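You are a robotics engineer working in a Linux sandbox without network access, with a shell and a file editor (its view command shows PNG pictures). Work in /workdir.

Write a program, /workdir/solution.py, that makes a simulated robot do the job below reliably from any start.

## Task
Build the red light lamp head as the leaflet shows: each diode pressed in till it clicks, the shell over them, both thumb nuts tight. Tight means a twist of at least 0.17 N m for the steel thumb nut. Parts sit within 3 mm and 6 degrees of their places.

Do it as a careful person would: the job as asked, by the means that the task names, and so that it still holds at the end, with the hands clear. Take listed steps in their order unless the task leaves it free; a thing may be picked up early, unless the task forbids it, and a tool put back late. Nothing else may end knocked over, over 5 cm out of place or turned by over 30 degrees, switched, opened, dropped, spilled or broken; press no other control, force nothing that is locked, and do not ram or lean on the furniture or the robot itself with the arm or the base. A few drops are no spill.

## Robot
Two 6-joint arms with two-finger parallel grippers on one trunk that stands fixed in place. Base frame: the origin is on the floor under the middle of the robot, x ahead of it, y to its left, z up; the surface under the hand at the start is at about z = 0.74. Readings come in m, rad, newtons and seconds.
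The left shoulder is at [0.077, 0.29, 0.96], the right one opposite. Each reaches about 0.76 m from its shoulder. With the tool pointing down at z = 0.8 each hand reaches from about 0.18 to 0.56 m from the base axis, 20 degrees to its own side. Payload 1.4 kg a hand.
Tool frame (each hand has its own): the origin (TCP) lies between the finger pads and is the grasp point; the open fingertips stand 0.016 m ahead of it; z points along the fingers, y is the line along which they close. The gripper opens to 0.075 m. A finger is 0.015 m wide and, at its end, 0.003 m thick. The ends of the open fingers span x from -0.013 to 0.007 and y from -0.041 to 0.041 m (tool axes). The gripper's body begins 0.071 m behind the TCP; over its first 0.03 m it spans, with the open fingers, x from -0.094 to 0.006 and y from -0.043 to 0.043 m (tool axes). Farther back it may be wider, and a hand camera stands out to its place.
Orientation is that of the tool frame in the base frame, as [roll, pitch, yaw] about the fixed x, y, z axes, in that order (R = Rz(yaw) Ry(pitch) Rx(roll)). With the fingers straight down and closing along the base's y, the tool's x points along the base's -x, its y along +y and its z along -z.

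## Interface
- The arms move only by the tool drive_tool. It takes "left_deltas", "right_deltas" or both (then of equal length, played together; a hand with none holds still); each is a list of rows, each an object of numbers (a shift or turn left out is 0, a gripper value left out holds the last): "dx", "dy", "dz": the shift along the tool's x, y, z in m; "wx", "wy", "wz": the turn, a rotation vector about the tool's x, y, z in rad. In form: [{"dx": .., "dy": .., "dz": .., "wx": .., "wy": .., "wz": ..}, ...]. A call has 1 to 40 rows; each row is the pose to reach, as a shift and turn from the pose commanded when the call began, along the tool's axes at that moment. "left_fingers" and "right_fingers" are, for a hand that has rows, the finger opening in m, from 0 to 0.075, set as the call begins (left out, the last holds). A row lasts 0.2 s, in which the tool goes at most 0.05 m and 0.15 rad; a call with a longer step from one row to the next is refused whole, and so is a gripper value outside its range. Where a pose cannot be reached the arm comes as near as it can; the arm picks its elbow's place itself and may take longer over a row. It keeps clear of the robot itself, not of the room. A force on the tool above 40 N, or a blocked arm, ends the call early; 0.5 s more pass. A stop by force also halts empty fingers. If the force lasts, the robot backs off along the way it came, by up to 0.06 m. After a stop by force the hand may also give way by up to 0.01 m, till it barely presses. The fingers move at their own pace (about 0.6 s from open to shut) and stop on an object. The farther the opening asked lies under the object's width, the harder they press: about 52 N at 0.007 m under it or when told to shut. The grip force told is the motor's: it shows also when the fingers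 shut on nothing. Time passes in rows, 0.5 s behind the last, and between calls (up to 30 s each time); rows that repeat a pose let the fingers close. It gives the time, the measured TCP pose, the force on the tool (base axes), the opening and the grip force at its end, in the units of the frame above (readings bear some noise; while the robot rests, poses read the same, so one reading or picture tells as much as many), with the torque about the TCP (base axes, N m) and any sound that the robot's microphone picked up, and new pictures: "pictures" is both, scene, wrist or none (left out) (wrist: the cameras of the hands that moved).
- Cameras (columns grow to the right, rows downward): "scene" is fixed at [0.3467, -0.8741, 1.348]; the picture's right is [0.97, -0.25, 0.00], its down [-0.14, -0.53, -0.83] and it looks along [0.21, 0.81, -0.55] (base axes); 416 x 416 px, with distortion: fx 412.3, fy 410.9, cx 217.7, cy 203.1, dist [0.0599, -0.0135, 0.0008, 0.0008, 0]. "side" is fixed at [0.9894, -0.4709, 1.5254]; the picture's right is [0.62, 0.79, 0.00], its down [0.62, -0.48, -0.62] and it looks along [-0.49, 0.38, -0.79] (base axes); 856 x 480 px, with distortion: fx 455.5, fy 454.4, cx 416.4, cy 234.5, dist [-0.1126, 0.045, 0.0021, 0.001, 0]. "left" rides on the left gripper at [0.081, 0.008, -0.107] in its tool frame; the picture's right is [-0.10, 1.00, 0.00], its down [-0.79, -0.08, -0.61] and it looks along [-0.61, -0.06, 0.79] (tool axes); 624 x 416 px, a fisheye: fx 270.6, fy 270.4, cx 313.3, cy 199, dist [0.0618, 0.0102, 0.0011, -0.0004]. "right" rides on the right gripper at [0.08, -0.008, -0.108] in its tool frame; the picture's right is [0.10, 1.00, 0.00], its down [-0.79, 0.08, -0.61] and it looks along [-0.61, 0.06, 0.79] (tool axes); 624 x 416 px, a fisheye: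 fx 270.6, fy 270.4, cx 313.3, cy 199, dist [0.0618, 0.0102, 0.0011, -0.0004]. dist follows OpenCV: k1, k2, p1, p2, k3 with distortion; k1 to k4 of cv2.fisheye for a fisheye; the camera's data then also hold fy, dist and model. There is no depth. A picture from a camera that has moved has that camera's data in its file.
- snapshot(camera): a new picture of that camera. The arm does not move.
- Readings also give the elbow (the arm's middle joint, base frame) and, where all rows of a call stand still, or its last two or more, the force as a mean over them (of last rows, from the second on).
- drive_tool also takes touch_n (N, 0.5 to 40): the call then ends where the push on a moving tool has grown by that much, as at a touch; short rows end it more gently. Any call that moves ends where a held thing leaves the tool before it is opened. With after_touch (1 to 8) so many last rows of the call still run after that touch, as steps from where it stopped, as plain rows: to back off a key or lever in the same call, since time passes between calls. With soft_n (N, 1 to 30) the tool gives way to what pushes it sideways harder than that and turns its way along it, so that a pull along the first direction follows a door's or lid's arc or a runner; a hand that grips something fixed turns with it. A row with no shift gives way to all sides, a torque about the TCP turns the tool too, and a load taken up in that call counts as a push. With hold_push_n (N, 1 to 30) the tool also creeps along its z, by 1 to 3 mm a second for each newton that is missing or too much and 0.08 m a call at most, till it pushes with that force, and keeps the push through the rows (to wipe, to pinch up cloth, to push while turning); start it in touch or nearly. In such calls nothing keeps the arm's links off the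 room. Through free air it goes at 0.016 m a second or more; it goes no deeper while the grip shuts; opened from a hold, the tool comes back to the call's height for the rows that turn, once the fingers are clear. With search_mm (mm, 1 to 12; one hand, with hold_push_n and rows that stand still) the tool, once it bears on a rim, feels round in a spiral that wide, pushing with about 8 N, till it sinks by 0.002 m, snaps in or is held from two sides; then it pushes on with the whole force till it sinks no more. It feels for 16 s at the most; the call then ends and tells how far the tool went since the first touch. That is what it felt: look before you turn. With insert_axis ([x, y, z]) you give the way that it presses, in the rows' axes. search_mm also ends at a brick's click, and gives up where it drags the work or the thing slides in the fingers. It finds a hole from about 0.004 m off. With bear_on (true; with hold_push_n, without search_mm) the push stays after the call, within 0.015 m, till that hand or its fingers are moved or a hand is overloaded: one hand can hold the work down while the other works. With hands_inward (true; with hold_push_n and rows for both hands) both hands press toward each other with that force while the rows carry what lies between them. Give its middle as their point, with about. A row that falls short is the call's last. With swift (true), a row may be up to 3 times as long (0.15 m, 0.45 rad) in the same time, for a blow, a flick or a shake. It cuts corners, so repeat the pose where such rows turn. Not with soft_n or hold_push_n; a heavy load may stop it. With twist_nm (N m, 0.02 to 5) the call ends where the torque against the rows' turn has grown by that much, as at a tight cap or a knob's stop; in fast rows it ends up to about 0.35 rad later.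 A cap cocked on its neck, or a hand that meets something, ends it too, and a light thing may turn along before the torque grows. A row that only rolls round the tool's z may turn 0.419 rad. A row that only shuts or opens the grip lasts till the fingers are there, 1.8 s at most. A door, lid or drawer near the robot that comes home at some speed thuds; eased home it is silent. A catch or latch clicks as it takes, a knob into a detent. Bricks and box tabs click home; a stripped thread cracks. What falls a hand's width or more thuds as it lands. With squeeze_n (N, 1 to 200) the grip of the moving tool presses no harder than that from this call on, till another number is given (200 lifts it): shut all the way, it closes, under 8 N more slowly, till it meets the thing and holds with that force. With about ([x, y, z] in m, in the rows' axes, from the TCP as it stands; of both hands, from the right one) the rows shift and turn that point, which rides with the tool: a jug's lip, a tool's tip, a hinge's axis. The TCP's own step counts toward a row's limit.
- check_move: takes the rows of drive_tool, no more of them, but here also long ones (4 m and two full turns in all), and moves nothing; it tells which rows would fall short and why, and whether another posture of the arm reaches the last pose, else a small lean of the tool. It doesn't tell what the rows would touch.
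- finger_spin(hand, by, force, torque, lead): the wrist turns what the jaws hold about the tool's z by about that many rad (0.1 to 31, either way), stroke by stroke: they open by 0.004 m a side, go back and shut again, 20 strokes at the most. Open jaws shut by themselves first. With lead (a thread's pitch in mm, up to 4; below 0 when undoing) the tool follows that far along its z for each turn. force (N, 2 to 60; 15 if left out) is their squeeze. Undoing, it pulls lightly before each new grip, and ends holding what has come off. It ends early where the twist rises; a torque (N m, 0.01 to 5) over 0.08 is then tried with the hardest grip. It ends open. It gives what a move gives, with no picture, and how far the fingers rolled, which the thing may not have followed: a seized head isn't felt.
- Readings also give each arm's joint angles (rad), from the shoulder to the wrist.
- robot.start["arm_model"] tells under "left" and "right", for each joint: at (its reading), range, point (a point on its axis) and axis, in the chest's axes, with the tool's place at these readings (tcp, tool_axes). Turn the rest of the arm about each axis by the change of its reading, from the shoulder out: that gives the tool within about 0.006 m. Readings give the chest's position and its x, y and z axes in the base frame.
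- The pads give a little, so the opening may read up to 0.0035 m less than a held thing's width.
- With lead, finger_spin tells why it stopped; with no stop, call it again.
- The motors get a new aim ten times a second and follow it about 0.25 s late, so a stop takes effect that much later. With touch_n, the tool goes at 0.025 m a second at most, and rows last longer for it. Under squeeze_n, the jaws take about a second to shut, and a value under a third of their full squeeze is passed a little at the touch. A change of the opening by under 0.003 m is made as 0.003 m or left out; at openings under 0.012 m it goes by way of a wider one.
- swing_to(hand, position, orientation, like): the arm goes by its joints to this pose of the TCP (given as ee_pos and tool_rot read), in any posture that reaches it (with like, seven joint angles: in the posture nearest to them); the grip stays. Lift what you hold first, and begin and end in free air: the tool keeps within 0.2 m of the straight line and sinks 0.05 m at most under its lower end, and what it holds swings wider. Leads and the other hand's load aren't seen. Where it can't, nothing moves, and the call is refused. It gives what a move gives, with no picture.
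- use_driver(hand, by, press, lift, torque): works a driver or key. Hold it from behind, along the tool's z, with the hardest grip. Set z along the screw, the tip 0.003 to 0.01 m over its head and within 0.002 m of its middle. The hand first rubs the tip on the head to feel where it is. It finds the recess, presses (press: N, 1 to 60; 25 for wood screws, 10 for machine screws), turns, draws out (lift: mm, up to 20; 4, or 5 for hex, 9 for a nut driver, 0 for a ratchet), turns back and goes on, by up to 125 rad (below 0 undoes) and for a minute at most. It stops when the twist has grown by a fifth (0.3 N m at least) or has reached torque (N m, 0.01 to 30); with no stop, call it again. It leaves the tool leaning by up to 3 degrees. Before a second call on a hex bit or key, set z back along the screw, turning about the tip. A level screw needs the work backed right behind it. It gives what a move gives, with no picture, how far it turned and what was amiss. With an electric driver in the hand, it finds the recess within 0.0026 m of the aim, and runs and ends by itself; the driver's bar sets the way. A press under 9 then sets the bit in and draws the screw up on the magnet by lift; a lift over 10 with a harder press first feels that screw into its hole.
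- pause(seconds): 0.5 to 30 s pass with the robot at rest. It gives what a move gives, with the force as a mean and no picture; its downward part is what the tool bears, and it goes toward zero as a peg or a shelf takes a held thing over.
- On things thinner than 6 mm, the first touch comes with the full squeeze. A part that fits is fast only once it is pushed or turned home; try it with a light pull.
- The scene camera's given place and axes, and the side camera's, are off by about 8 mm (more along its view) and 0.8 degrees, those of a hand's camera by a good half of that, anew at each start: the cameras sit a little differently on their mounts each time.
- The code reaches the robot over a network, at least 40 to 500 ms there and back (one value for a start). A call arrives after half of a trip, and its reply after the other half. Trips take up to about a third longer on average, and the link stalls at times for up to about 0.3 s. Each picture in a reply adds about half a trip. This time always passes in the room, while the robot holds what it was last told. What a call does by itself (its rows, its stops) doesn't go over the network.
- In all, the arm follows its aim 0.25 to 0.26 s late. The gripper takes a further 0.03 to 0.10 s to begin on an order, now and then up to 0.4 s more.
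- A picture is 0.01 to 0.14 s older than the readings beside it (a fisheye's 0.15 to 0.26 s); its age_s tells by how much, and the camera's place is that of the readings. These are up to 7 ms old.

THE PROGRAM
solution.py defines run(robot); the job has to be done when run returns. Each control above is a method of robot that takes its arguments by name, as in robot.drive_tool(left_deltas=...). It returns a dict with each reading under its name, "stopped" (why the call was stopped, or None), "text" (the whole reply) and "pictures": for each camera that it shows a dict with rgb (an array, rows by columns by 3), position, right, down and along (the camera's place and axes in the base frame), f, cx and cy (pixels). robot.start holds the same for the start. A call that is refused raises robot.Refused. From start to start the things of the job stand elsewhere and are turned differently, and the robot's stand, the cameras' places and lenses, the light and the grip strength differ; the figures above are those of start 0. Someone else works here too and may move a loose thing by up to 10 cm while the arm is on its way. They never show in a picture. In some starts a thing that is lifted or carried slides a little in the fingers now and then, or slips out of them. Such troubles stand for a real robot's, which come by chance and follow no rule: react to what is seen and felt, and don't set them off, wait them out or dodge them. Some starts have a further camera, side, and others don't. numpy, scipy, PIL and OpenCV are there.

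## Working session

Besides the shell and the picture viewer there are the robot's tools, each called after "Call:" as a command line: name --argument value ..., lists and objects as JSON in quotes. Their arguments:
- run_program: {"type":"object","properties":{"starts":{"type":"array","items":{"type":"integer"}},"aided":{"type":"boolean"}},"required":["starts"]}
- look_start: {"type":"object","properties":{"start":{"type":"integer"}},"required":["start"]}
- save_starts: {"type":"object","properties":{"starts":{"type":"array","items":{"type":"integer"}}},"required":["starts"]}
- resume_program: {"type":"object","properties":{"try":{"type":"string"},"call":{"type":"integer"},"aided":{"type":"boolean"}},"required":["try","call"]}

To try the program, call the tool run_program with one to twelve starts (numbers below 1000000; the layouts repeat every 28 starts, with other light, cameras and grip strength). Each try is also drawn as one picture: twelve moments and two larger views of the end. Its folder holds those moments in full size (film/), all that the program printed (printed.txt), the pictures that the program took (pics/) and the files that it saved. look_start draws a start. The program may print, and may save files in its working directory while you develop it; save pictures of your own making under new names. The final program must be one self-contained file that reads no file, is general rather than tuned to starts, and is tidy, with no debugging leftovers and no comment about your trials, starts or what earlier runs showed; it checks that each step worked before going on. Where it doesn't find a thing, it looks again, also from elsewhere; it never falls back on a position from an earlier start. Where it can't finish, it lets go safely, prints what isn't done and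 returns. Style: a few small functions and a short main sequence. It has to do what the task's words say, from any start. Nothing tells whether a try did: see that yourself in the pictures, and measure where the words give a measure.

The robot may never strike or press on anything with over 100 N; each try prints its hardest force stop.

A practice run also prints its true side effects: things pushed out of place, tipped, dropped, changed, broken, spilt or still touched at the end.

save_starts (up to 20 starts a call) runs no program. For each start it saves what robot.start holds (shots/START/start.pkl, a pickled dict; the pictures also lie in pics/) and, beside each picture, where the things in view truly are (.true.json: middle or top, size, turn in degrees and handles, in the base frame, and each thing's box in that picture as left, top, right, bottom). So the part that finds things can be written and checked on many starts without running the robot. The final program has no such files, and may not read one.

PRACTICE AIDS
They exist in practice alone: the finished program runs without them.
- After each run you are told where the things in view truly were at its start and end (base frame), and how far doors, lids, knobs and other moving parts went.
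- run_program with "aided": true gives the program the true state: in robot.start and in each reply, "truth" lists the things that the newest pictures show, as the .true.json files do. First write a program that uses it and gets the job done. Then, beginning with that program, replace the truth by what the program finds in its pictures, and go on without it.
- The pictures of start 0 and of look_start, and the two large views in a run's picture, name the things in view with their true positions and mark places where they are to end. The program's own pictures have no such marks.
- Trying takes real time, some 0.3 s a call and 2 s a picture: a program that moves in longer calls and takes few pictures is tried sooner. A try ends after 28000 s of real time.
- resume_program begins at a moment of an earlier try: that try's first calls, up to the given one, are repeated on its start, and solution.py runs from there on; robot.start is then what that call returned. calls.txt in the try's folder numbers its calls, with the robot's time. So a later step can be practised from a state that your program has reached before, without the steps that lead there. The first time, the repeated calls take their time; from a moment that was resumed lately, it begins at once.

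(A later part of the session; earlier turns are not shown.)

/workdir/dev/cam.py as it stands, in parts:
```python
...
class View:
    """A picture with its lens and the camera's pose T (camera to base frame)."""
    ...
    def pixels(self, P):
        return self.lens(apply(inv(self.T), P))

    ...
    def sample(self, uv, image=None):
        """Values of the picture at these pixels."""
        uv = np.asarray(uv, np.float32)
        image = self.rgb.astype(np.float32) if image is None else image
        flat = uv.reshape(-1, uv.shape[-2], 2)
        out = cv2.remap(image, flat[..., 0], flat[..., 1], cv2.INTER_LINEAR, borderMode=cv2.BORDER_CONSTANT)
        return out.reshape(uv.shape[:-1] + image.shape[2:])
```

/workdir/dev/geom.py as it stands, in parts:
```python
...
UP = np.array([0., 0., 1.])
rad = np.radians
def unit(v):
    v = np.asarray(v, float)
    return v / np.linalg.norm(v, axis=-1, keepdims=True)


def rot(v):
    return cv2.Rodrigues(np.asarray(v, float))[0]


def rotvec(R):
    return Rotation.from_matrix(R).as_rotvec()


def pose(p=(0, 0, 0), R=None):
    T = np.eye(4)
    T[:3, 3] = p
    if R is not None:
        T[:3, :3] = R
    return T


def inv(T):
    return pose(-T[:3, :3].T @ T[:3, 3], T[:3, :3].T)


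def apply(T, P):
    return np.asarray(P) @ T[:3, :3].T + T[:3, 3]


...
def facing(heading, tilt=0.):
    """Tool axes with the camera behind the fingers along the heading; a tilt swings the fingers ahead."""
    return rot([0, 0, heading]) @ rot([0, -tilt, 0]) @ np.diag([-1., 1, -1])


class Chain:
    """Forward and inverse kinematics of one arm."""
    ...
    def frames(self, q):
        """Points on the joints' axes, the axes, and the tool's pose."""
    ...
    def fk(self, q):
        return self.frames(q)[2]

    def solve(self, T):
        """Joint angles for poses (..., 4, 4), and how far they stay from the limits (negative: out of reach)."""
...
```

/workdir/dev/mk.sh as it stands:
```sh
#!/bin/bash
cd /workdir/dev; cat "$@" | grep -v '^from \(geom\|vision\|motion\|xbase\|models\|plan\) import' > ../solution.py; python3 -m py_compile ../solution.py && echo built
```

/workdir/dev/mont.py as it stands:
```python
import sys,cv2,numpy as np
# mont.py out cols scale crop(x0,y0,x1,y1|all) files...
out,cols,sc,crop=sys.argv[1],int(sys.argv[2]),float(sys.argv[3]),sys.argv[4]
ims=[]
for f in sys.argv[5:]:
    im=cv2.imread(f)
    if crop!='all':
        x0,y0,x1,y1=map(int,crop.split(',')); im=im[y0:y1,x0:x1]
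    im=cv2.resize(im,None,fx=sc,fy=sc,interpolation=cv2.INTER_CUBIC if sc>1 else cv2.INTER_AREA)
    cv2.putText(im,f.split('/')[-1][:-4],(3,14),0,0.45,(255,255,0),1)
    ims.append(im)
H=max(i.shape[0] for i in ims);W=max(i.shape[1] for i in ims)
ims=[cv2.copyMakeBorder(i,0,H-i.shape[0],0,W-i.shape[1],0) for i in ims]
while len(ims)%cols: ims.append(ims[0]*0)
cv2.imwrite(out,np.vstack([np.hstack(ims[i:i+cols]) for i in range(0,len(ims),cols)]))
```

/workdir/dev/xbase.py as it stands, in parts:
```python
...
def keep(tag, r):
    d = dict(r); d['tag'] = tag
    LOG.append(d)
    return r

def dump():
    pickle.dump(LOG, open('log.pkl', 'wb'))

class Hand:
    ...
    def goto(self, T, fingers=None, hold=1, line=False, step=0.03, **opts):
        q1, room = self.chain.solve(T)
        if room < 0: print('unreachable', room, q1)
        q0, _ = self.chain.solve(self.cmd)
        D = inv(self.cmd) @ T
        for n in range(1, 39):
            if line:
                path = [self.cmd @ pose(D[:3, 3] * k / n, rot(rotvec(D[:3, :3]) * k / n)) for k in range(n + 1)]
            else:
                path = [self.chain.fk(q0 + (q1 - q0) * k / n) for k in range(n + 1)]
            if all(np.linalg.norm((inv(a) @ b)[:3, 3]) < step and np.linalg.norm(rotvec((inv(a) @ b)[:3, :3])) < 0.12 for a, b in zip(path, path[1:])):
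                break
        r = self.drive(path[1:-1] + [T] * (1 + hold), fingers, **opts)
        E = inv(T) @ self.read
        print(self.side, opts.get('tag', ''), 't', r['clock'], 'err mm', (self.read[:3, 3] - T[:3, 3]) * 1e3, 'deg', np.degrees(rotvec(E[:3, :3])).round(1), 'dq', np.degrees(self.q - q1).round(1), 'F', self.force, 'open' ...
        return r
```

```bash
cd /workdir/dev && ls && cat > sinkv.py <<'E'
from cam import *

TABLE = 0.74
BOARD_TOP, BOARD_THICK, BOARD_HALF = 0.025, 0.008, np.array([0.095, 0.028])
SOCKETS = np.array([[(i - 1.5) * 0.033, (j - 0.5) * 0.027, BOARD_TOP] for i in range(4) for j in range(2)])


def twist(x):
    return pose(x[:3], rot(x[3:6]))


def untwist(T):
    return np.r_[T[:3, 3], rotvec(T[:3, :3])]


def top_view(view, frame, z, half, step):
    """The picture redrawn as a map of the plane at height z of a frame."""
    x, y = (np.arange(-round(h / step), round(h / step) + 1) * step for h in half)
    X, Y = np.meshgrid(x, y)
    P = apply(frame, np.stack([X, Y, np.full_like(X, z)], -1))
    return view.sample(view.pixels(P)), P


def ring_score(image, step):
    x = np.arange(-round(0.011 / step), round(0.011 / step) + 1) * step
    r = np.hypot(*np.meshgrid(x, x))
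    band = lambda mid: np.exp(-((r - mid) / 0.001) ** 2) / np.exp(-((r - mid) / 0.001) ** 2).sum()
    return cv2.filter2D(image[..., 0] - image[..., 2], -1, band(0.007) - 0.6 * band(0.0098) - 0.4 * band(0.0043))


def greenness(rgb):
    return (rgb[..., 1] - rgb[..., 0]) / (rgb[..., 1] + rgb[..., 0] + 20)


def match_sink(view, S):
    """Slides and turns the board's pattern over the picture; gives the best place near S."""
    step, best = 0.001, (-np.inf, S)
    image, _ = top_view(view, S, BOARD_TOP, (0.135, 0.075), step)
    seen = image.sum(-1) > 0
    green = np.where(seen, np.clip((greenness(image) + 0.06) * 12, -1, 1), 0).astype(np.float32)
    rings = np.clip(cv2.dilate(ring_score(image, step), np.ones((3, 3))) / 40, 0, 1).astype(np.float32)
    X, Y = np.meshgrid(np.arange(-105, 106) * step, np.arange(-45, 46) * step)
    for turn in rad(np.arange(-8, 9, 2)):
        R = rot([0, 0, turn])
        u, v = X * R[0, 0] + Y * R[1, 0], X * R[0, 1] + Y * R[1, 1]
        board = ((abs(u) < BOARD_HALF[0]) & (abs(v) < BOARD_HALF[1])).astype(np.float32)
        score = cv2.matchTemplate(green, board / board.sum(), cv2.TM_CCORR)
        for x, y, _ in np.round(SOCKETS @ R.T / step).astype(int):
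            score += rings[45 + y:106 + y, 105 + x:166 + x] / 12
        y, x = np.unravel_index(score.argmax(), score.shape)
        if score[y, x] > best[0]:
            best = score[y, x], S @ pose([(x - 30) * step, (y - 30) * step, 0], R)
    return best[1]


def peak(values):
    """Index of the largest value along the last axis, refined between samples."""
    k = np.clip(values.argmax(-1), 1, values.shape[-1] - 2)
    a, b, c = (np.take_along_axis(values, (k + d)[..., None], -1)[..., 0] for d in (-1, 0, 1))
    return k + np.clip(0.5 * (a - c) / np.minimum(a - 2 * b + c, -1e-9), -1, 1), b


def sink_marks(view, S, empty, span):
    """Model points of rings and board edges, the pixels where they show, and the pixel directions they fix."""
    step = 0.0005
    image, P = top_view(view, S, BOARD_TOP, (0.07, 0.035), step)
    score, n = ring_score(image, step), round(span / step)
    marks = []
    for c in SOCKETS[empty]:
        x0, y0 = np.round((c[:2] + [0.07, 0.035]) / step).astype(int)
        patch = score[y0 - n:y0 + n + 1, x0 - n:x0 + n + 1]
        y, x = np.unravel_index(patch.argmax(), patch.shape)
        if not (0 < x < 2 * n and 0 < y < 2 * n):
            continue
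        at = np.array([(x0 - n + peak(patch[y])[0]) * step - 0.07, (y0 - n + peak(patch[:, x])[0]) * step - 0.035, BOARD_TOP])
        a = np.linspace(0, 2 * np.pi, 24, endpoint=False)
        around = np.stack([np.cos(a), np.sin(a), 0 * a], -1)
        rgb = view.sample(view.pixels(apply(S, at + np.array([0.007, 0.0098])[:, None, None] * around)))
        gold = rgb[..., 0] - rgb[..., 2]
        lead = gold[0] - gold[1]
        if np.median(lead) > 15 and lead.min() > 0.35 * np.median(lead):
            marks += [(c, view.pixels(apply(S, at)), d, 0.15) for d in np.eye(2)]
    eye, offsets = apply(inv(S), view.T[:3, 3]), np.arange(-span - 0.002, span + 0.00201, 0.00025)
    for axis, sign in ((0, 1), (0, -1), (1, 1), (1, -1)):
        out, along = sign * np.eye(3)[axis], np.eye(3)[1 - axis]
        beyond = sign * eye[axis] - BOARD_HALF[axis]
        if abs(beyond) < 0.01:
            continue
        base = out * BOARD_HALF[axis] + UP * (BOARD_TOP - BOARD_THICK * (beyond > 0))
        points = base + np.linspace(-0.92, 0.92, (8, 24)[axis])[:, None] * along * BOARD_HALF[1 - axis]
        uv, tangent = view.pixels(apply(S, points)), view.pixels(apply(S, points + along * 0.001))
        normal = unit(tangent - uv) @ [[0, 1], [-1, 0]]
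        normal *= np.sign(np.sum(normal * (view.pixels(apply(S, points + out * 0.001)) - uv), -1))[:, None]
        scale = view.f[0] / np.linalg.norm(points - eye, axis=1)
        lines = uv[:, None] + (scale[:, None] * offsets)[..., None] * normal[:, None]
        rgb = view.sample(lines)
        slope = cv2.GaussianBlur(rgb[..., 0], (0, 1), 1.5)
        slope = slope[:, 2:] - slope[:, :-2]
        k, _ = peak(slope[:, 6:-6])
        for i, at in enumerate(k + 7):
            inner, outer = rgb[i, int(at) - 6], rgb[i, min(int(at) + 7, len(offsets) - 1)]
            if greenness(inner) > -0.03 and greenness(inner) - greenness(outer) > 0.1 and outer[0] - inner[0] > 20 and inner.sum() > 20:
                marks.append((points[i], uv[i] + normal[i] * scale[i] * (offsets[0] + at * 0.00025), normal[i], 0.6))
    return [np.array(m) for m in zip(*marks)]


def track_sink(view, S, empty=slice(None), slack=(0.01, 0.03)):
    """The sink's pose as this picture shows it, with the weight (root information) of that finding, or None."""
    prior = np.repeat(1 / np.array(slack), 3)
    S = match_sink(view, S)
    x = np.zeros(6)
    for span in (0.004, 0.002, 0.0015):
        marks = sink_marks(view, S @ twist(x), empty, span)
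        if not marks or len(marks[0]) < 12:
            return None
        P, uv, normal, sigma = marks
        miss = lambda x: np.r_[np.sum((view.pixels(apply(S @ twist(x), P)) - uv) * normal, -1) / sigma, x * prior]
        fit = least_squares(miss, x, loss='cauchy', f_scale=2, x_scale=[.001] * 3 + [.01] * 3, max_nfev=15)
        x = fit.x
    good = abs(fit.fun[:-6]) < 3
    if good.sum() < 12 or good.mean() < 0.7:
        return None
    J = fit.jac[:-6]
    view.debug = (marks, fit.fun[:-6])
    return S @ twist(x), np.linalg.cholesky(J.T @ J + 1e-3 * np.eye(6)).T
E
cat > a4.py <<'E'
import pickle,sys,time
from sinkv import *
np.set_printoptions(precision=2, suppress=True, linewidth=160)
out={}
for s in [2,7,19,3]:
    LOG=pickle.load(open(f'../runs/005_start{s}/log.pkl','rb'))
    t=[t for t in LOG[0]['truth'] if 'sink' in t['name']][0]
    S=pose(t['centre'][:2]+[TABLE],rot([0,0,rad(t['yaw'])]))
    rows=[];t0=time.time();ims=[]
    for r in LOG:
        if r['tag']!='cal': continue
        side=r['side']; v=View(r['pictures'][side]); o=track_sink(v,S)
        im=v.rgb[...,::-1].copy()
        if o is not None:
            m,f=v.debug
            for p,e in zip(m[1],f): cv2.circle(im,tuple(np.round(p).astype(int).tolist()),1,(0,255,255) if abs(e)<3 else (255,0,255),-1)
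            T=pose(r[side+'_ee_pos'],Rotation.from_euler('xyz',r[side+'_tool_rot']).as_matrix())
            rows.append(dict(side=side,q=np.delete(r[side+'_joint angles'],2),T=T,cam=v.T,C=inv(v.T)@o[0],W=o[1],rms=np.median(abs(f)),n=len(f),rings=(m[3]<.2).sum()//2,cmd=r['cmd']))
        ims.append(im)
    print(s,len(rows),'of',len(ims),'time',(time.time()-t0)/len(ims),'rms',np.median([r['rms'] for r in rows]),'rings',[int(r['rings']) for r in rows])
    out[s]=(S,{k:v for k,v in LOG[0].items() if k!='pictures'},rows)
    if s==7:
        ims=[i[0:280,100:520] for i in ims[::4][:12]]
        cv2.imwrite('../v/a.png',np.vstack([np.hstack(ims[i:i+4]) for i in (0,4,8)]))
pickle.dump(out,open('cal.pkl','wb'))
E
python3 a4.py
```

```text
a1.py
a2.py
a3.py
cam.py
geom.py
kin.py
mk.sh
mont.py
obs1.pkl
reach.py
x1.py
x2.py
xbase.py
2 52 of 52 time 0.07645457066022433 rms 0.26103660176484544 rings [7, 8, 8, 4, 6, 7, 8, 8, 8, 7, 7, 7, 5, 7, 8, 8, 8, 8, 8, 8, 5, 7, 8, 8, 8, 8, 8, 8, 6, 6, 8, 8, 7, 8, 8, 7, 7, 7, 8, 8, 8, 7, 8, 8, 7, 8, 8, 7, 8, 8, 6, 8]
7 52 of 52 time 0.06869241366019616 rms 0.29489659357782216 rings [7, 8, 8, 4, 8, 8, 8, 8, 8, 8, 7, 8, 8, 6, 8, 8, 8, 8, 8, 8, 8, 7, 7, 8, 8, 8, 8, 8, 7, 6, 8, 8, 8, 7, 8, 5, 7, 7, 8, 5, 8, 8, 6, 7, 8, 7, 7, 8, 8, 7, 8, 8]
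19 51 of 52 time 0.06778766100223248 rms 0.34062443529337816 rings [6, 8, 8, 0, 0, 8, 8, 8, 5, 6, 7, 8, 8, 8, 8, 8, 8, 8, 8, 7, 8, 4, 5, 8, 8, 6, 8, 7, 8, 7, 8, 5, 8, 8, 8, 8, 8, 8, 8, 8, 7, 7, 7, 8, 4, 5, 8, 8, 8, 8, 7]
3 52 of 52 time 0.06929929898335384 rms 0.29535452175817056 rings [4, 8, 8, 0, 8, 8, 8, 6, 8, 8, 8, 8, 7, 8, 8, 8, 8, 8, 5, 7, 8, 7, 7, 8, 8, 8, 6, 8, 8, 5, 7, 8, 8, 5, 6, 8, 6, 6, 6, 8, 8, 0, 8, 7, 8, 7, 8, 8, 8, 8, 6, 8]
```

View /workdir/v/a.png

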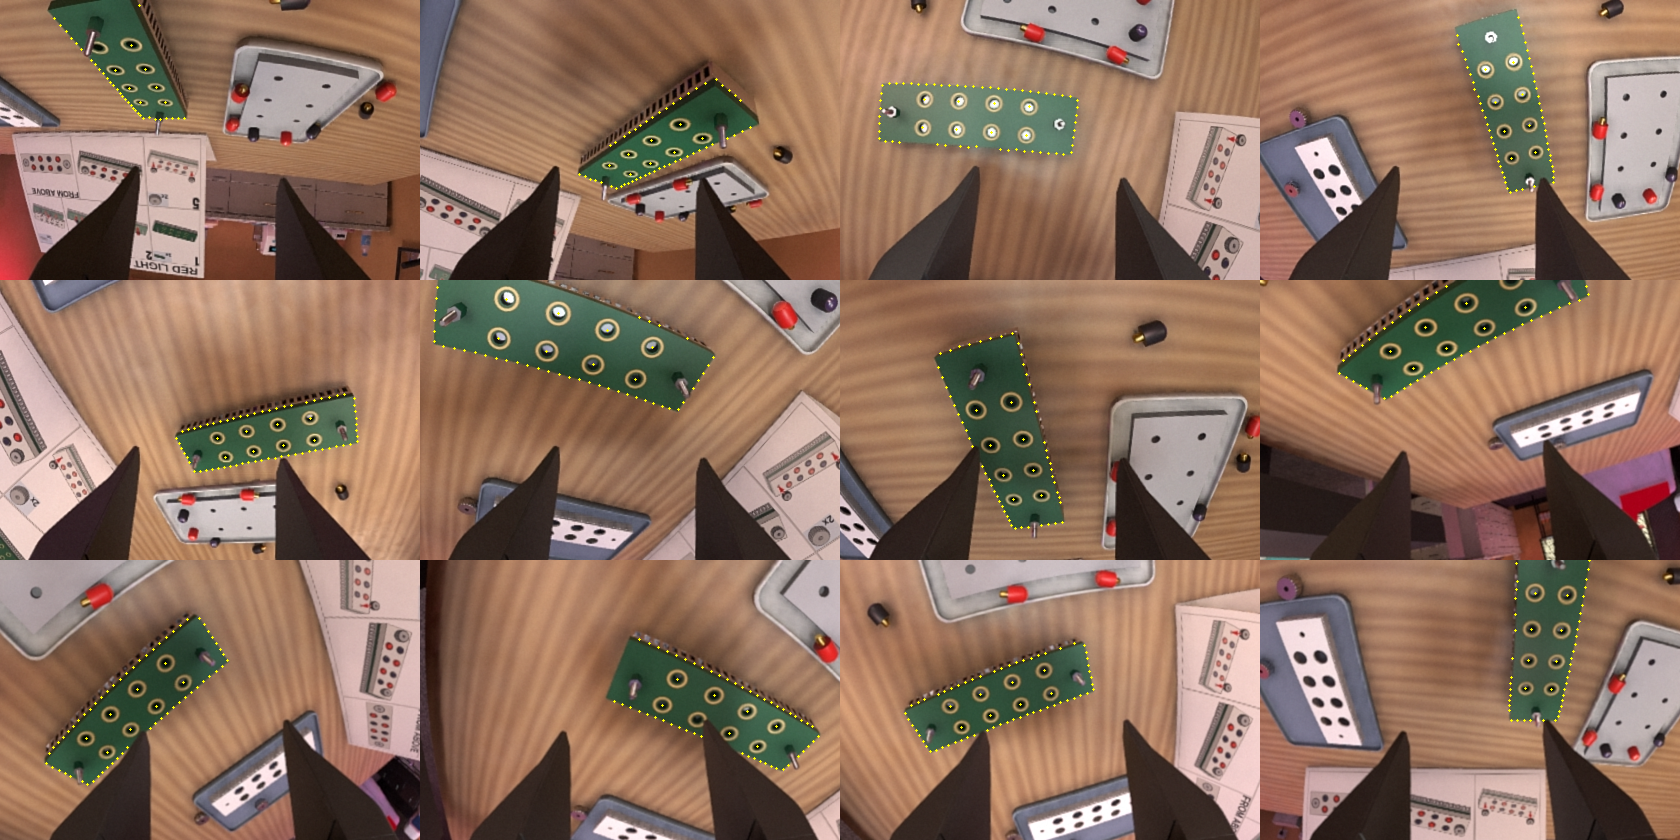

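```bash
cd /workdir/dev && cat > a5.py <<'E'
import pickle,sys,time
from sinkv import *
np.set_printoptions(precision=2, suppress=True, linewidth=170)
D=pickle.load(open('cal.pkl','rb'))
def torques(ch,q):
    P,A,T=ch.frames(q)
    cs=[((P[1]+P[2])/2,1.47,2),((P[2]+P[3])/2,0.98,3),((P[3]+P[4])/2,0.47,4),(P[4],0.4,5),(apply(T,[-0.035,0,-0.09]),0.7,6)]
    return np.array([sum(np.cross(c-P[j],[0,0,-9.81*m])@A[j] for c,m,n in cs if n>j) for j in range(6)])
for s,(S,st,rows) in D.items():
  for side in ['left','right']:
    ch=Chain(st,side); R=[r for r in rows if r['side']==side and r['rings']>=5]
    M0=np.mean([untwist(inv(r['T'])@r['cam']) for r in R],0); sd=np.std([untwist(inv(r['T'])@r['cam']) for r in R],0); M0=twist(M0)
    for r in R:
        r['qi']=ch.solve(r['T'])[0]; r['tau']=torques(ch,r['qi']); r['lag']=ch.solve(r['cmd'])[0]-r['qi']
    print('==',s,side,'mount',untwist(M0)*[1e3,1e3,1e3,57.3,57.3,57.3],'sd',sd*1e3)
    for name,terms in [('off',[]),('off+tau',['tau']),('+sign',['tau','sgn']),('+lag',['tau','lag']),('+scale',['tau','q']),('+sin',['tau','s','c'])]:
        def feat(r,t): return dict(tau=r['tau']*0.01,sgn=np.tanh(r['tau']*10)*0.01,lag=r['lag']*3,q=r['qi']*0.01,s=np.sin(r['qi'])*.01,c=np.cos(r['qi'])*.01)[t]
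        def errs(x):
            Sx=S@pose([x[12],x[13],0],rot([0,0,x[14]])); out=[]
            for r in R:
                q=r['qi']+x[:6]+sum(x[15+6*k:21+6*k]*feat(r,t) for k,t in enumerate(terms))
                Tt=ch.fk(q); C=inv(Tt@M0@twist(x[6:12]))@Sx
                out.append(untwist(inv(r['C'])@C))
            return np.array(out)
        def res(x):
            e=errs(x); return np.r_[(e/([0.0006]*3+[0.004]*3)).ravel(),x[:6]/0.03,x[6:9]/0.004,x[9:12]/0.008,x[12:14]/0.0005,x[14]/0.006,x[15:]/2]
        o=least_squares(res,np.zeros(15+6*len(terms)),x_scale='jac',max_nfev=6); e=errs(o.x)
        print(' %8s'%name,'rms',e.std(0)*[1e3,1e3,1e3,57.3,57.3,57.3],'off',np.degrees(o.x[:6]),'mnt',o.x[6:9]*1e3,np.degrees(o.x[9:12]),'' if not terms else o.x[-6:])
E
python3 a5.py
```

```text
== 2 left mount [  80.      7.46 -107.8   -28.48  -31.29   91.77] sd [0.34 0.33 0.23 1.57 1.17 0.68]
      off rms [2.41 3.98 3.25 0.44 0.22 0.33] off [ 0.08 -0.11 -0.16 -0.27  0.13 -0.17] mnt [-1.03  0.11 -0.43] [-0.09 -0.1   0.24] 
  off+tau rms [2.4  3.52 3.29 0.33 0.27 0.35] off [ 0.08 -0.08 -0.12 -0.22  0.13 -0.16] mnt [-1.04 -0.1  -0.39] [-0.06 -0.11  0.23] [-0.   -0.01 -0.04 -0.43  1.48  1.14]
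    +sign rms [2.3  3.31 3.33 0.29 0.3  0.36] off [ 0.09 -0.06 -0.09 -0.19  0.14 -0.16] mnt [-1.09 -0.24 -0.37] [-0.04 -0.11  0.23] [ 0.   -0.1  -0.16 -0.2   0.24  1.07]
     +lag rms [2.49 3.28 3.21 0.35 0.28 0.35] off [ 0.08 -0.07 -0.11 -0.2   0.12 -0.16] mnt [-1.   -0.11 -0.37] [-0.05 -0.1   0.23] [-0.29  0.03  0.05 -0.1  -0.15  0.08]
   +scale rms [2.1  3.3  3.16 0.34 0.22 0.34] off [ 0.07 -0.06 -0.09 -0.17  0.13 -0.14] mnt [-0.98 -0.19 -0.39] [-0.03 -0.1   0.2 ] [ 0.22 -0.1  -0.11 -0.34  0.1   0.06]
     +sin rms [2.04 3.07 3.16 0.31 0.26 0.37] off [ 0.07 -0.05 -0.07 -0.15  0.13 -0.12] mnt [-0.97 -0.23 -0.35] [-0.03 -0.09  0.19] [ 0.12 -0.12 -0.07 -0.32  0.53 -0.12]
== 2 right mount [  79.54   -8.04 -108.34  -30.62  -27.69   81.07] sd [0.49 0.46 0.24 1.11 1.51 0.91]
      off rms [1.94 2.28 1.   0.54 0.38 0.24] off [-0.03  0.19  0.16  0.17 -0.02 -0.46] mnt [-0.49 -0.11  1.35] [ 0.01  0.07 -0.21] 
  off+tau rms [1.81 2.12 1.   0.52 0.35 0.24] off [-0.03  0.13  0.11  0.12 -0.02 -0.47] mnt [-0.49  0.17  1.28] [-0.03  0.07 -0.21] [-0.    0.02  0.04  0.46  0.35  1.15]
    +sign rms [1.66 1.95 0.96 0.5  0.34 0.25] off [-0.03  0.11  0.08  0.09 -0.03 -0.47] mnt [-0.49  0.33  1.25] [-0.05  0.08 -0.21] [-0.    0.18  0.14  0.19  0.04  2.37]
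     +lag rms [1.83 2.05 1.03 0.51 0.35 0.24] off [-0.03  0.13  0.11  0.12 -0.03 -0.47] mnt [-0.49  0.14  1.26] [-0.02  0.07 -0.21] [ 0.06  0.01 -0.01 -0.   -0.12 -0.03]
   +scale rms [1.69 1.95 1.02 0.49 0.33 0.29] off [-0.03  0.11  0.08  0.09 -0.03 -0.47] mnt [-0.45  0.3   1.23] [-0.04  0.08 -0.2 ] [-0.12  0.25  0.09  0.16 -0.03 -0.27]
     +sin rms [1.57 1.86 1.03 0.46 0.34 0.2 ] off [-0.03  0.09  0.07  0.07 -0.04 -0.43] mnt [-0.43  0.4   1.18] [-0.06  0.08 -0.17] [-0.05  0.21  0.16  0.2  -0.17 -0.73]
== 7 left mount [  79.62    8.05 -107.71  -28.43  -31.32   91.74] sd [0.35 0.36 0.17 0.62 0.77 0.64]
      off rms [1.86 2.91 2.83 0.47 0.23 0.27] off [ 0.09 -0.12 -0.18 -0.28  0.01 -0.11] mnt [-0.2   0.66  0.45] [-0.21  0.05  0.29] 
  off+tau rms [1.7  2.85 2.87 0.46 0.19 0.27] off [ 0.09 -0.09 -0.15 -0.26  0.02 -0.1 ] mnt [-0.26  0.47  0.53] [-0.18  0.04  0.29] [ 0.   -0.01 -0.05 -0.31  1.11  0.37]
    +sign rms [1.64 2.72 2.83 0.44 0.18 0.26] off [ 0.09 -0.07 -0.13 -0.24  0.02 -0.1 ] mnt [-0.3   0.33  0.6 ] [-0.16  0.04  0.29] [ 0.   -0.12 -0.23 -0.02  0.14  0.36]
     +lag rms [1.6  2.64 2.86 0.44 0.19 0.28] off [ 0.09 -0.09 -0.14 -0.24  0.02 -0.1 ] mnt [-0.3   0.45  0.5 ] [-0.17  0.03  0.27] [ 0.08  0.06  0.04 -0.13 -0.03  0.05]
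   +scale rms [1.52 2.53 2.69 0.46 0.18 0.27] off [ 0.08 -0.07 -0.12 -0.21  0.03 -0.09] mnt [-0.25  0.33  0.46] [-0.15  0.04  0.27] [ 0.23 -0.09 -0.14 -0.35  0.02  0.05]
     +sin rms [1.48 2.5  2.68 0.45 0.15 0.26] off [ 0.07 -0.05 -0.1  -0.19  0.04 -0.07] mnt [-0.27  0.26  0.47] [-0.14  0.05  0.26] [ 0.15 -0.16 -0.12 -0.5   0.49 -0.1 ]
== 7 right mount [  79.76   -7.53 -108.29  -30.6   -27.68   81.08] sd [0.52 0.31 0.22 0.78 0.93 0.56]
      off rms [2.6  1.34 1.95 0.59 0.32 0.28] off [-0.04  0.17  0.12  0.09  0.18 -0.54] mnt [-0.25 -0.91  1.04] [ 0.09  0.05 -0.39] 
  off+tau rms [2.58 1.36 1.96 0.57 0.31 0.29] off [-0.04  0.14  0.1   0.07  0.17 -0.52] mnt [-0.22 -0.74  0.96] [ 0.06  0.05 -0.38] [-0.    0.02  0.03  0.25  0.24  0.84]
    +sign rms [2.55 1.36 1.94 0.55 0.3  0.29] off [-0.04  0.12  0.08  0.05  0.17 -0.52] mnt [-0.2  -0.64  0.91] [ 0.05  0.05 -0.38] [-0.    0.2   0.14  0.07  0.04  1.86]
     +lag rms [2.52 1.27 1.94 0.56 0.3  0.29] off [-0.04  0.13  0.09  0.06  0.17 -0.52] mnt [-0.21 -0.73  0.94] [ 0.06  0.05 -0.38] [ 0.02  0.05 -0.02  0.01 -0.    0.04]
   +scale rms [2.42 1.28 1.83 0.56 0.3  0.31] off [-0.02  0.12  0.08  0.05  0.15 -0.5 ] mnt [-0.15 -0.65  0.88] [ 0.05  0.06 -0.36] [-0.08  0.27  0.09  0.07  0.16 -0.23]
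     +sin rms [2.32 1.21 1.83 0.55 0.29 0.4 ] off [-0.02  0.1   0.07  0.04  0.14 -0.47] mnt [-0.12 -0.58  0.84] [ 0.04  0.06 -0.34] [-0.04  0.23  0.13  0.11 -0.06 -0.86]
== 19 left mount [  79.91    7.64 -107.76  -28.42  -31.35   91.82] sd [0.34 0.25 0.18 0.93 0.88 0.58]
      off rms [1.49 2.17 1.53 0.37 0.3  0.15] off [ 0.12  0.1  -0.01 -0.2  -0.07 -0.43] mnt [ 0.1  -2.05  0.38] [ 0.15 -0.11  0.2 ] 
  off+tau rms [1.54 1.93 1.41 0.32 0.31 0.14] off [ 0.12  0.07 -0.02 -0.19 -0.07 -0.43] mnt [ 0.1  -1.93  0.27] [ 0.14 -0.11  0.2 ] [-0.    0.01 -0.01 -0.05  1.43  0.45]
    +sign rms [1.57 1.85 1.39 0.31 0.32 0.13] off [ 0.12  0.06 -0.03 -0.19 -0.07 -0.43] mnt [ 0.11 -1.9   0.2 ] [ 0.13 -0.11  0.2 ] [-0.    0.11 -0.05 -0.04  0.19  0.55]
     +lag rms [1.53 1.94 1.41 0.31 0.31 0.15] off [ 0.1   0.07 -0.02 -0.19 -0.06 -0.43] mnt [ 0.15 -1.94  0.31] [ 0.13 -0.1   0.2 ] [ 0.19  0.02  0.   -0.01 -0.09  0.03]
   +scale rms [1.35 1.81 1.21 0.32 0.3  0.15] off [ 0.08  0.06 -0.01 -0.15 -0.03 -0.4 ] mnt [ 0.18 -1.84  0.09] [ 0.14 -0.09  0.19] [ 0.28  0.19 -0.03 -0.26 -0.06 -0.07]
     +sin rms [1.34 1.65 1.18 0.33 0.3  0.16] off [ 0.07  0.06 -0.01 -0.15 -0.02 -0.35] mnt [ 0.22 -1.83  0.02] [ 0.13 -0.08  0.15] [ 0.15  0.1   0.08 -0.31  0.65 -0.49]
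== 19 right mount [  79.57   -8.06 -108.06  -30.58  -27.72   81.16] sd [0.32 0.4  0.18 0.89 0.78 0.54]
      off rms [2.95 3.94 1.78 0.58 0.33 0.18] off [-0.06  0.13  0.18  0.23  0.13 -0.26] mnt [-0.24 -1.26 -0.74] [ 0.26  0.01 -0.18] 
  off+tau rms [3.02 3.94 1.7  0.55 0.31 0.18] off [-0.06  0.1   0.14  0.19  0.12 -0.25] mnt [-0.23 -1.05 -0.71] [ 0.22  0.01 -0.18] [-0.    0.01  0.05  0.85  0.07  0.25]
    +sign rms [3.02 3.96 1.66 0.54 0.29 0.18] off [-0.06  0.08  0.12  0.16  0.12 -0.25] mnt [-0.23 -0.94 -0.71] [ 0.2   0.01 -0.18] [0.   0.14 0.2  0.3  0.01 0.56]
     +lag rms [3.06 3.8  1.77 0.53 0.31 0.18] off [-0.06  0.1   0.14  0.18  0.12 -0.25] mnt [-0.24 -1.04 -0.7 ] [ 0.22  0.   -0.18] [-0.    0.02 -0.02  0.06 -0.03 -0.05]
   +scale rms [2.96 4.   1.73 0.55 0.28 0.19] off [-0.05  0.08  0.12  0.16  0.1  -0.25] mnt [-0.18 -0.94 -0.71] [ 0.2   0.02 -0.17] [-0.14  0.16  0.17  0.26  0.11 -0.12]
     +sin rms [2.97 3.92 1.8  0.52 0.26 0.17] off [-0.05  0.07  0.1   0.14  0.1  -0.24] mnt [-0.15 -0.87 -0.71] [ 0.19  0.02 -0.16] [-0.1   0.18  0.3   0.44  0.11 -0.47]
== 3 left mount [  80.1     7.63 -107.76  -28.48  -31.39   91.81] sd [0.26 0.42 0.26 0.97 0.83 0.76]
      off rms [1.29 1.83 2.41 0.62 0.32 0.26] off [-0.02  0.12  0.15  0.18 -0.06 -0.41] mnt [ 0.31 -1.17 -0.66] [ 0.22 -0.03  0.28] 
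  off+tau rms [1.22 1.57 2.38 0.59 0.31 0.26] off [-0.03  0.08  0.11  0.13 -0.08 -0.46] mnt [ 0.35 -1.02 -0.74] [ 0.19 -0.03  0.32] [ 0.    0.01  0.04  0.62  0.41 -0.32]
    +sign rms [1.16 1.57 2.35 0.59 0.3  0.25] off [-0.03  0.06  0.08  0.1  -0.09 -0.49] mnt [ 0.35 -0.95 -0.83] [ 0.17 -0.03  0.34] [ 0.    0.1   0.14  0.13  0.09 -0.24]
     +lag rms [1.23 1.54 2.33 0.59 0.31 0.26] off [-0.03  0.08  0.11  0.13 -0.07 -0.45] mnt [ 0.34 -1.02 -0.72] [ 0.18 -0.03  0.31] [-0.01  0.02 -0.01 -0.01 -0.04  0.01]
   +scale rms [1.23 1.54 2.25 0.57 0.3  0.26] off [-0.03  0.06  0.08  0.1  -0.07 -0.48] mnt [ 0.35 -0.93 -0.78] [ 0.17 -0.03  0.33] [-0.06  0.09  0.12  0.12 -0.1  -0.1 ]
     +sin rms [1.16 1.42 2.21 0.54 0.25 0.23] off [-0.03  0.05  0.07  0.08 -0.09 -0.44] mnt [ 0.31 -0.92 -0.83] [ 0.16 -0.03  0.31] [-0.08  0.14  0.03  0.27  0.23 -0.77]
== 3 right mount [  79.64   -8.11 -108.37  -30.58  -27.74   81.12] sd [0.44 0.38 0.17 1.05 1.   0.61]
      off rms [3.55 4.1  3.44 0.89 0.31 0.2 ] off [-0.12  0.13  0.18  0.27  0.14  0.19] mnt [-0.2  -0.34 -0.53] [ 0.12 -0.07  0.1 ] 
  off+tau rms [3.46 3.82 3.26 0.86 0.35 0.2 ] off [-0.11  0.1   0.14  0.23  0.13  0.17] mnt [-0.19 -0.21 -0.49] [ 0.09 -0.07  0.09] [-0.    0.02  0.05  0.93  0.77 -0.41]
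    +sign rms [3.5  3.64 3.1  0.84 0.4  0.19] off [-0.1   0.08  0.12  0.2   0.12  0.17] mnt [-0.17 -0.13 -0.47] [ 0.07 -0.06  0.09] [ 0.    0.14  0.21  0.33  0.12 -0.82]
     +lag rms [3.5  3.79 3.22 0.85 0.36 0.21] off [-0.11  0.1   0.14  0.23  0.13  0.17] mnt [-0.18 -0.21 -0.49] [ 0.09 -0.07  0.09] [ 0.02  0.02 -0.01  0.04  0.    0.08]
   +scale rms [3.38 3.75 3.2  0.83 0.33 0.2 ] off [-0.09  0.08  0.12  0.19  0.11  0.16] mnt [-0.12 -0.15 -0.47] [ 0.08 -0.05  0.09] [-0.29  0.16  0.14  0.32  0.12  0.07]
     +sin rms [3.38 3.69 3.16 0.83 0.33 0.22] off [-0.08  0.07  0.11  0.17  0.1   0.15] mnt [-0.09 -0.11 -0.45] [ 0.07 -0.05  0.08] [-0.17  0.16  0.12  0.48  0.23  0.2 ]
```

```bash
cd /workdir/dev && cat >> geom.py <<'E'


def gauss_newton(miss, x, steps=5, h=1e-5, soft=None):
    """Least squares from x; misses beyond soft count less. Gives the solution, the misses and their slopes."""
    x = np.array(x, float)
    for _ in range(steps):
        r = miss(x)
        J = np.stack([(miss(x + h * e) - r) / h for e in np.eye(len(x))], -1)
        w = np.ones_like(r) if soft is None else 1 / np.sqrt(1 + (r / soft) ** 2)
        J *= w[:, None]
        x -= np.linalg.lstsq(J, r * w, rcond=None)[0]
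    return x, miss(x), J
E
python3 - <<'E'
import re
s=open('/workdir/dev/a5.py').read()
s=s.replace("o=least_squares(res,np.zeros(15+6*len(terms)),x_scale='jac',max_nfev=6); e=errs(o.x)","class o: x=gauss_newton(res,np.zeros(15+6*len(terms)),3,soft=3)[0]\n        e=errs(o.x)")
s=s.replace("[('off',[]),('off+tau',['tau']),('+sign',['tau','sgn']),('+lag',['tau','lag']),('+scale',['tau','q']),('+sin',['tau','s','c'])]","[('off',[]),('off+tau',['tau']),('+sign',['tau','sgn']),('+lag',['tau','sgn','lag']),('+scale',['tau','sgn','q'])]")
s=s.replace(",'mount',untwist(M0)*[1e3,1e3,1e3,57.3,57.3,57.3],'sd',sd*1e3","")
s=s.replace("for s,(S,st,rows) in D.items():","for s,(S,st,rows) in list(D.items())[:3]:")
open('/workdir/dev/a5.py','w').write(s)
E
python3 a5.py
```

```text
== 2 left
      off rms [0.8  0.57 0.64 0.15 0.23 0.13] off [ 1.31  0.4   0.3  -2.61  2.38 -0.13] mnt [-3.54 -0.41 -5.06] [-0.28  0.1   0.21] 
  off+tau rms [0.78 0.58 0.55 0.17 0.18 0.12] off [ 1.45 -1.45  1.44 -2.64  2.35 -0.22] mnt [-3.6  -2.47 -3.48] [-0.36  0.09  0.2 ] [ 0.    0.17 -0.12  0.54  2.13  0.64]
    +sign rms [0.76 0.58 0.56 0.17 0.18 0.12] off [ 1.46 -1.06  1.04 -2.62  2.36 -0.23] mnt [-3.58 -2.6  -3.42] [-0.37  0.08  0.2 ] [ 0.   -0.8   0.79 -0.05  0.18  0.8 ]
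     +lag rms [0.7  0.55 0.57 0.17 0.16 0.11] off [ 1.46 -1.22  1.2  -2.68  2.39 -0.25] mnt [-3.65 -2.52 -3.45] [-0.37  0.07  0.2 ] [ 0.02 -0.12 -0.07 -0.01  0.09  0.04]
   +scale rms [0.72 0.59 0.54 0.17 0.17 0.14] off [ 1.25 -0.07  2.08 -2.48  1.97 -0.21] mnt [-3.54 -2.39 -3.39] [-0.34  0.1   0.21] [ 0.61  0.93 -1.28 -0.9   0.43  0.04]
== 2 right
      off rms [1.03 0.88 0.51 0.41 0.24 0.15] off [-0.66  0.85 -0.35  1.01 -0.95 -1.65] mnt [-1.02  2.    1.54] [-0.16  0.17  0.03] 
  off+tau rms [0.98 0.87 0.44 0.42 0.2  0.15] off [-0.7   1.07 -1.46  1.24 -0.96 -1.56] mnt [-1.02  1.09  2.82] [-0.16  0.13  0.01] [-0.   -0.03  0.24  0.66  0.7   0.55]
    +sign rms [0.96 0.82 0.42 0.41 0.2  0.15] off [-0.69  0.72 -0.63  1.16 -0.93 -1.45] mnt [-0.99  1.01  2.86] [-0.16  0.14  0.02] [ 0.    0.55 -0.48  0.27  0.35  1.43]
     +lag rms [0.92 0.77 0.36 0.41 0.19 0.14] off [-0.74  0.76 -0.64  1.17 -0.96 -1.53] mnt [-0.8   1.21  2.96] [-0.13  0.15  0.01] [-0.23 -0.06 -0.06 -0.04 -0.13 -0.09]
   +scale rms [0.93 0.78 0.42 0.42 0.19 0.16] off [-0.48  0.8  -0.98  0.99 -0.62 -1.47] mnt [-1.02  1.49  2.39] [-0.17  0.15  0.02] [-0.72 -0.05  0.28  0.31 -0.35 -0.08]
== 7 left
      off rms [0.78 0.84 0.62 0.21 0.18 0.18] off [ 1.02  0.17  0.76 -3.34  1.38 -0.45] mnt [-1.85  2.4  -3.97] [-0.29  0.36  0.39] 
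  off+tau rms [0.78 0.97 0.63 0.19 0.14 0.19] off [ 1.21 -1.92  2.2  -3.29  1.39 -0.5 ] mnt [-1.85 -0.04 -1.43] [-0.29  0.34  0.38] [ 0.    0.17 -0.16  0.65  2.89  0.51]
    +sign rms [0.75 0.94 0.67 0.2  0.14 0.17] off [ 1.22 -1.4   1.6  -3.3   1.36 -0.51] mnt [-1.84 -0.1  -1.42] [-0.3   0.34  0.39] [-0.   -1.02  1.15  0.01 -0.45  0.96]
     +lag rms [0.7  0.9  0.66 0.2  0.12 0.17] off [ 1.23 -1.43  1.58 -3.26  1.39 -0.48] mnt [-1.82 -0.07 -1.53] [-0.31  0.34  0.38] [ 0.04 -0.08 -0.07 -0.09  0.06  0.03]
   +scale rms [0.67 0.8  0.69 0.2  0.15 0.21] off [ 0.9  -0.63  3.11 -3.76  1.85 -0.4 ] mnt [-1.79  0.39 -1.92] [-0.33  0.36  0.38] [ 1.    1.33 -1.12 -0.2  -0.51 -0.  ]
== 7 right
      off rms [1.   0.88 0.56 0.37 0.23 0.16] off [ 0.29  0.67 -0.12  0.65  1.32 -2.37] mnt [ 1.18 -3.37  2.51] [-0.19  0.12 -0.12] 
  off+tau rms [0.75 0.96 0.54 0.34 0.17 0.17] off [ 0.28  0.96 -1.68  1.05  1.34 -2.32] mnt [ 1.28 -4.81  3.84] [-0.27  0.11 -0.13] [ 0.   -0.03  0.31  1.    0.69  0.38]
    +sign rms [0.75 0.91 0.5  0.32 0.17 0.16] off [ 0.28  0.73 -0.88  1.02  1.37 -2.26] mnt [ 1.35 -4.81  3.7 ] [-0.28  0.12 -0.12] [ 0.    0.56 -0.67  0.26  0.17  1.11]
     +lag rms [0.63 0.91 0.43 0.32 0.17 0.15] off [ 0.25  0.81 -0.74  1.06  1.36 -2.34] mnt [ 1.45 -4.91  3.6 ] [-0.28  0.13 -0.12] [-0.21 -0.06 -0.08 -0.08 -0.04 -0.05]
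   +scale rms [0.69 0.82 0.48 0.32 0.17 0.18] off [ 0.62  1.06 -0.68  0.9   1.2  -2.24] mnt [ 1.45 -3.89  2.59] [-0.28  0.13 -0.12] [-0.93 -0.52 -0.21 -0.01  0.19 -0.08]
== 19 left
      off rms [0.76 0.95 0.75 0.19 0.24 0.12] off [ 0.51  0.92 -0.31 -1.37  0.27 -0.79] mnt [ 1.84 -2.74 -3.29] [-0.13 -0.28 -0.22] 
  off+tau rms [0.57 0.97 0.82 0.17 0.18 0.11] off [ 0.49 -0.25 -0.73 -1.17  0.25 -0.8 ] mnt [ 1.85 -4.88 -0.72] [-0.1  -0.27 -0.2 ] [-0.    0.08  0.26  0.78  2.16  0.22]
    +sign rms [0.56 0.97 0.81 0.18 0.18 0.11] off [ 0.49 -0.19 -0.49 -1.17  0.25 -0.79] mnt [ 1.84 -4.94 -0.63] [-0.1  -0.27 -0.2 ] [ 0.   -0.15 -0.38  0.02  0.28  0.36]
     +lag rms [0.59 0.95 0.76 0.17 0.19 0.1 ] off [ 0.52 -0.15 -0.52 -1.15  0.27 -0.76] mnt [ 1.85 -4.9  -0.77] [-0.1  -0.28 -0.21] [-0.08  0.01 -0.04 -0.02 -0.01 -0.03]
   +scale rms [0.51 0.96 0.78 0.16 0.21 0.13] off [ 0.24  0.26  1.54 -1.41 -0.03 -0.74] mnt [ 1.91 -4.48 -1.1 ] [-0.08 -0.26 -0.21] [ 0.8   0.18 -1.36 -0.67  0.34 -0.02]
== 19 right
      off rms [1.11 0.65 0.77 0.28 0.12 0.16] off [-0.63  0.15  0.44  1.23  0.45 -1.91] mnt [ 1.66 -3.93 -4.25] [0.28 0.29 0.01] 
  off+tau rms [1.16 0.4  0.59 0.27 0.13 0.17] off [-0.58  1.47 -1.62  1.64  0.46 -1.95] mnt [ 1.66 -4.46 -3.64] [ 0.23  0.27 -0.01] [ 0.   -0.12  0.33  0.99 -0.12  0.43]
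    +sign rms [1.14 0.41 0.59 0.26 0.13 0.16] off [-0.58  1.04 -1.19  1.61  0.46 -1.93] mnt [ 1.67 -4.44 -3.68] [ 0.22  0.27 -0.01] [-0.    0.79 -0.9   0.11  0.12  0.98]
     +lag rms [0.97 0.39 0.58 0.26 0.14 0.15] off [-0.6   1.14 -0.94  1.58  0.46 -1.91] mnt [ 1.72 -4.27 -4.06] [ 0.21  0.26 -0.01] [-0.23 -0.06 -0.04 -0.03  0.05 -0.06]
   +scale rms [1.02 0.35 0.56 0.26 0.13 0.19] off [-0.36  0.67 -0.27  1.05  0.61 -1.94] mnt [ 1.67 -3.51 -4.72] [ 0.22  0.28 -0.  ] [-0.62 -1.7  -0.02  0.59 -0.16 -0.08]
```

```bash
cd /workdir/dev && sed -i "s/^        print(self.side, opts.get('tag', '')/        say(self.side, opts.get('tag', '')/" xbase.py && cat >> xbase.py <<'E'

def say(*a):
    print(*a, file=open('notes.txt', 'a'))
E
cat > x3.py <<'E'
def run(robot):
    L, R = Hand(robot, 'left'), Hand(robot, 'right')
    keep('start', robot.start)
    def both(tag):
        r = robot.snapshot(camera='right'); r = dict(r); r['L'] = L.read.copy(); r['R'] = R.read.copy(); r['open'] = L.opening; keep(tag, r)
    R.goto(pose([0.3, -0.2, 0.9], facing(rad(90), 0)))
    L.goto(pose([0.36, 0.12, 0.90], facing(0, 0)))
    R.goto(pose([0.36, 0.0, 0.885], facing(rad(90), rad(60))))
    for h, t, o in [(0, 0, 0.075), (0, 0, 0.016), (-45, 0, 0.016), (-90, 0, 0.016), (-90, 0, 0.075), (90, 0, 0.016), (45, 0, 0.016)]:
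        L.goto(pose([0.36, 0.12, 0.90], facing(rad(h), rad(t))), fingers=o, hold=4)
        both('finger')
    R.goto(pose([0.3, -0.3, 0.9], facing(0, 0)))
    for H in (L, R):
        for o in (0.075, 0.05, 0.03, 0.016, 0.0):
            H.goto(pose([0.27, 0.25 * H.chain.sign, 0.85], facing(0, rad(-15))), fingers=o, hold=5, pictures='wrist', tag='own')
    dump()
E
./mk.sh geom.py xbase.py x3.py
```

```text
built
```

Call:
run_program --starts '[2]'

```text
start 2: the program ran to its end; ended at 56 s after 28 calls; force stops 0; side effects: none; picture: runs/006_start2/film.png
truly, at the start (base frame, m): lamp heat sink middle [0.468, -0.046, 0.767], turned 172.0 degrees; lamp shell middle [0.5, -0.242, 0.751], turned 0.0 degrees; red diode middle [0.498, 0.203, 0.756], turned -118.0 degrees; black diode middle [0.395, 0.14, 0.756], turned -48.0 degrees; black diode middle [0.44, 0.097, 0.752], turned -92.0 degrees; red diode middle [0.552, 0.24, 0.748], turned -170.0 degrees; red diode middle [0.501, 0.097, 0.756], turned -147.0 degrees; black diode middle [0.396, 0.19, 0.756], turned -83.0 degrees; black diode middle [0.564, 0.127, 0.759], turned -90.0 degrees; red diode middle [0.564, 0.173, 0.759], turned -90.0 degrees; steel thumb nut middle [0.534, -0.15, 0.747], turned 61.0 degrees; steel thumb nut middle [0.54, -0.316, 0.751], turned -90.0 degrees; diode tray middle [0.495, 0.15, 0.746], turned -90.0 degrees; shell tray middle [0.5, -0.27, 0.746], turned -90.0 degrees
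truly, at the end (base frame, m): lamp heat sink middle [0.468, -0.046, 0.767], turned 172.0 degrees; lamp shell middle [0.5, -0.242, 0.751], turned 0.0 degrees; red diode middle [0.498, 0.203, 0.756], turned -118.0 degrees; black diode middle [0.395, 0.14, 0.756], turned -48.0 degrees; black diode middle [0.44, 0.097, 0.752], turned -92.0 degrees; red diode middle [0.552, 0.24, 0.748], turned -170.0 degrees; red diode middle [0.501, 0.097, 0.756], turned -147.0 degrees; black diode middle [0.396, 0.19, 0.756], turned -83.0 degrees; black diode middle [0.564, 0.127, 0.759], turned -90.0 degrees; red diode middle [0.564, 0.173, 0.759], turned -90.0 degrees; steel thumb nut middle [0.534, -0.15, 0.747], turned 61.0 degrees; steel thumb nut middle [0.54, -0.316, 0.751], turned -90.0 degrees; shell tray middle [0.5, -0.27, 0.746], turned -90.0 degrees; diode tray middle [0.495, 0.15, 0.746], turned -90.0 degrees
```

```bash
cd /workdir; P=$(ls -d runs/*_start2 | tail -1)/pics; python3 dev/mont.py v/a.png 3 1 all $(ls $P/*_right.png | sed -n '2,5p;7p;8p')
```

```text
(no output)
```

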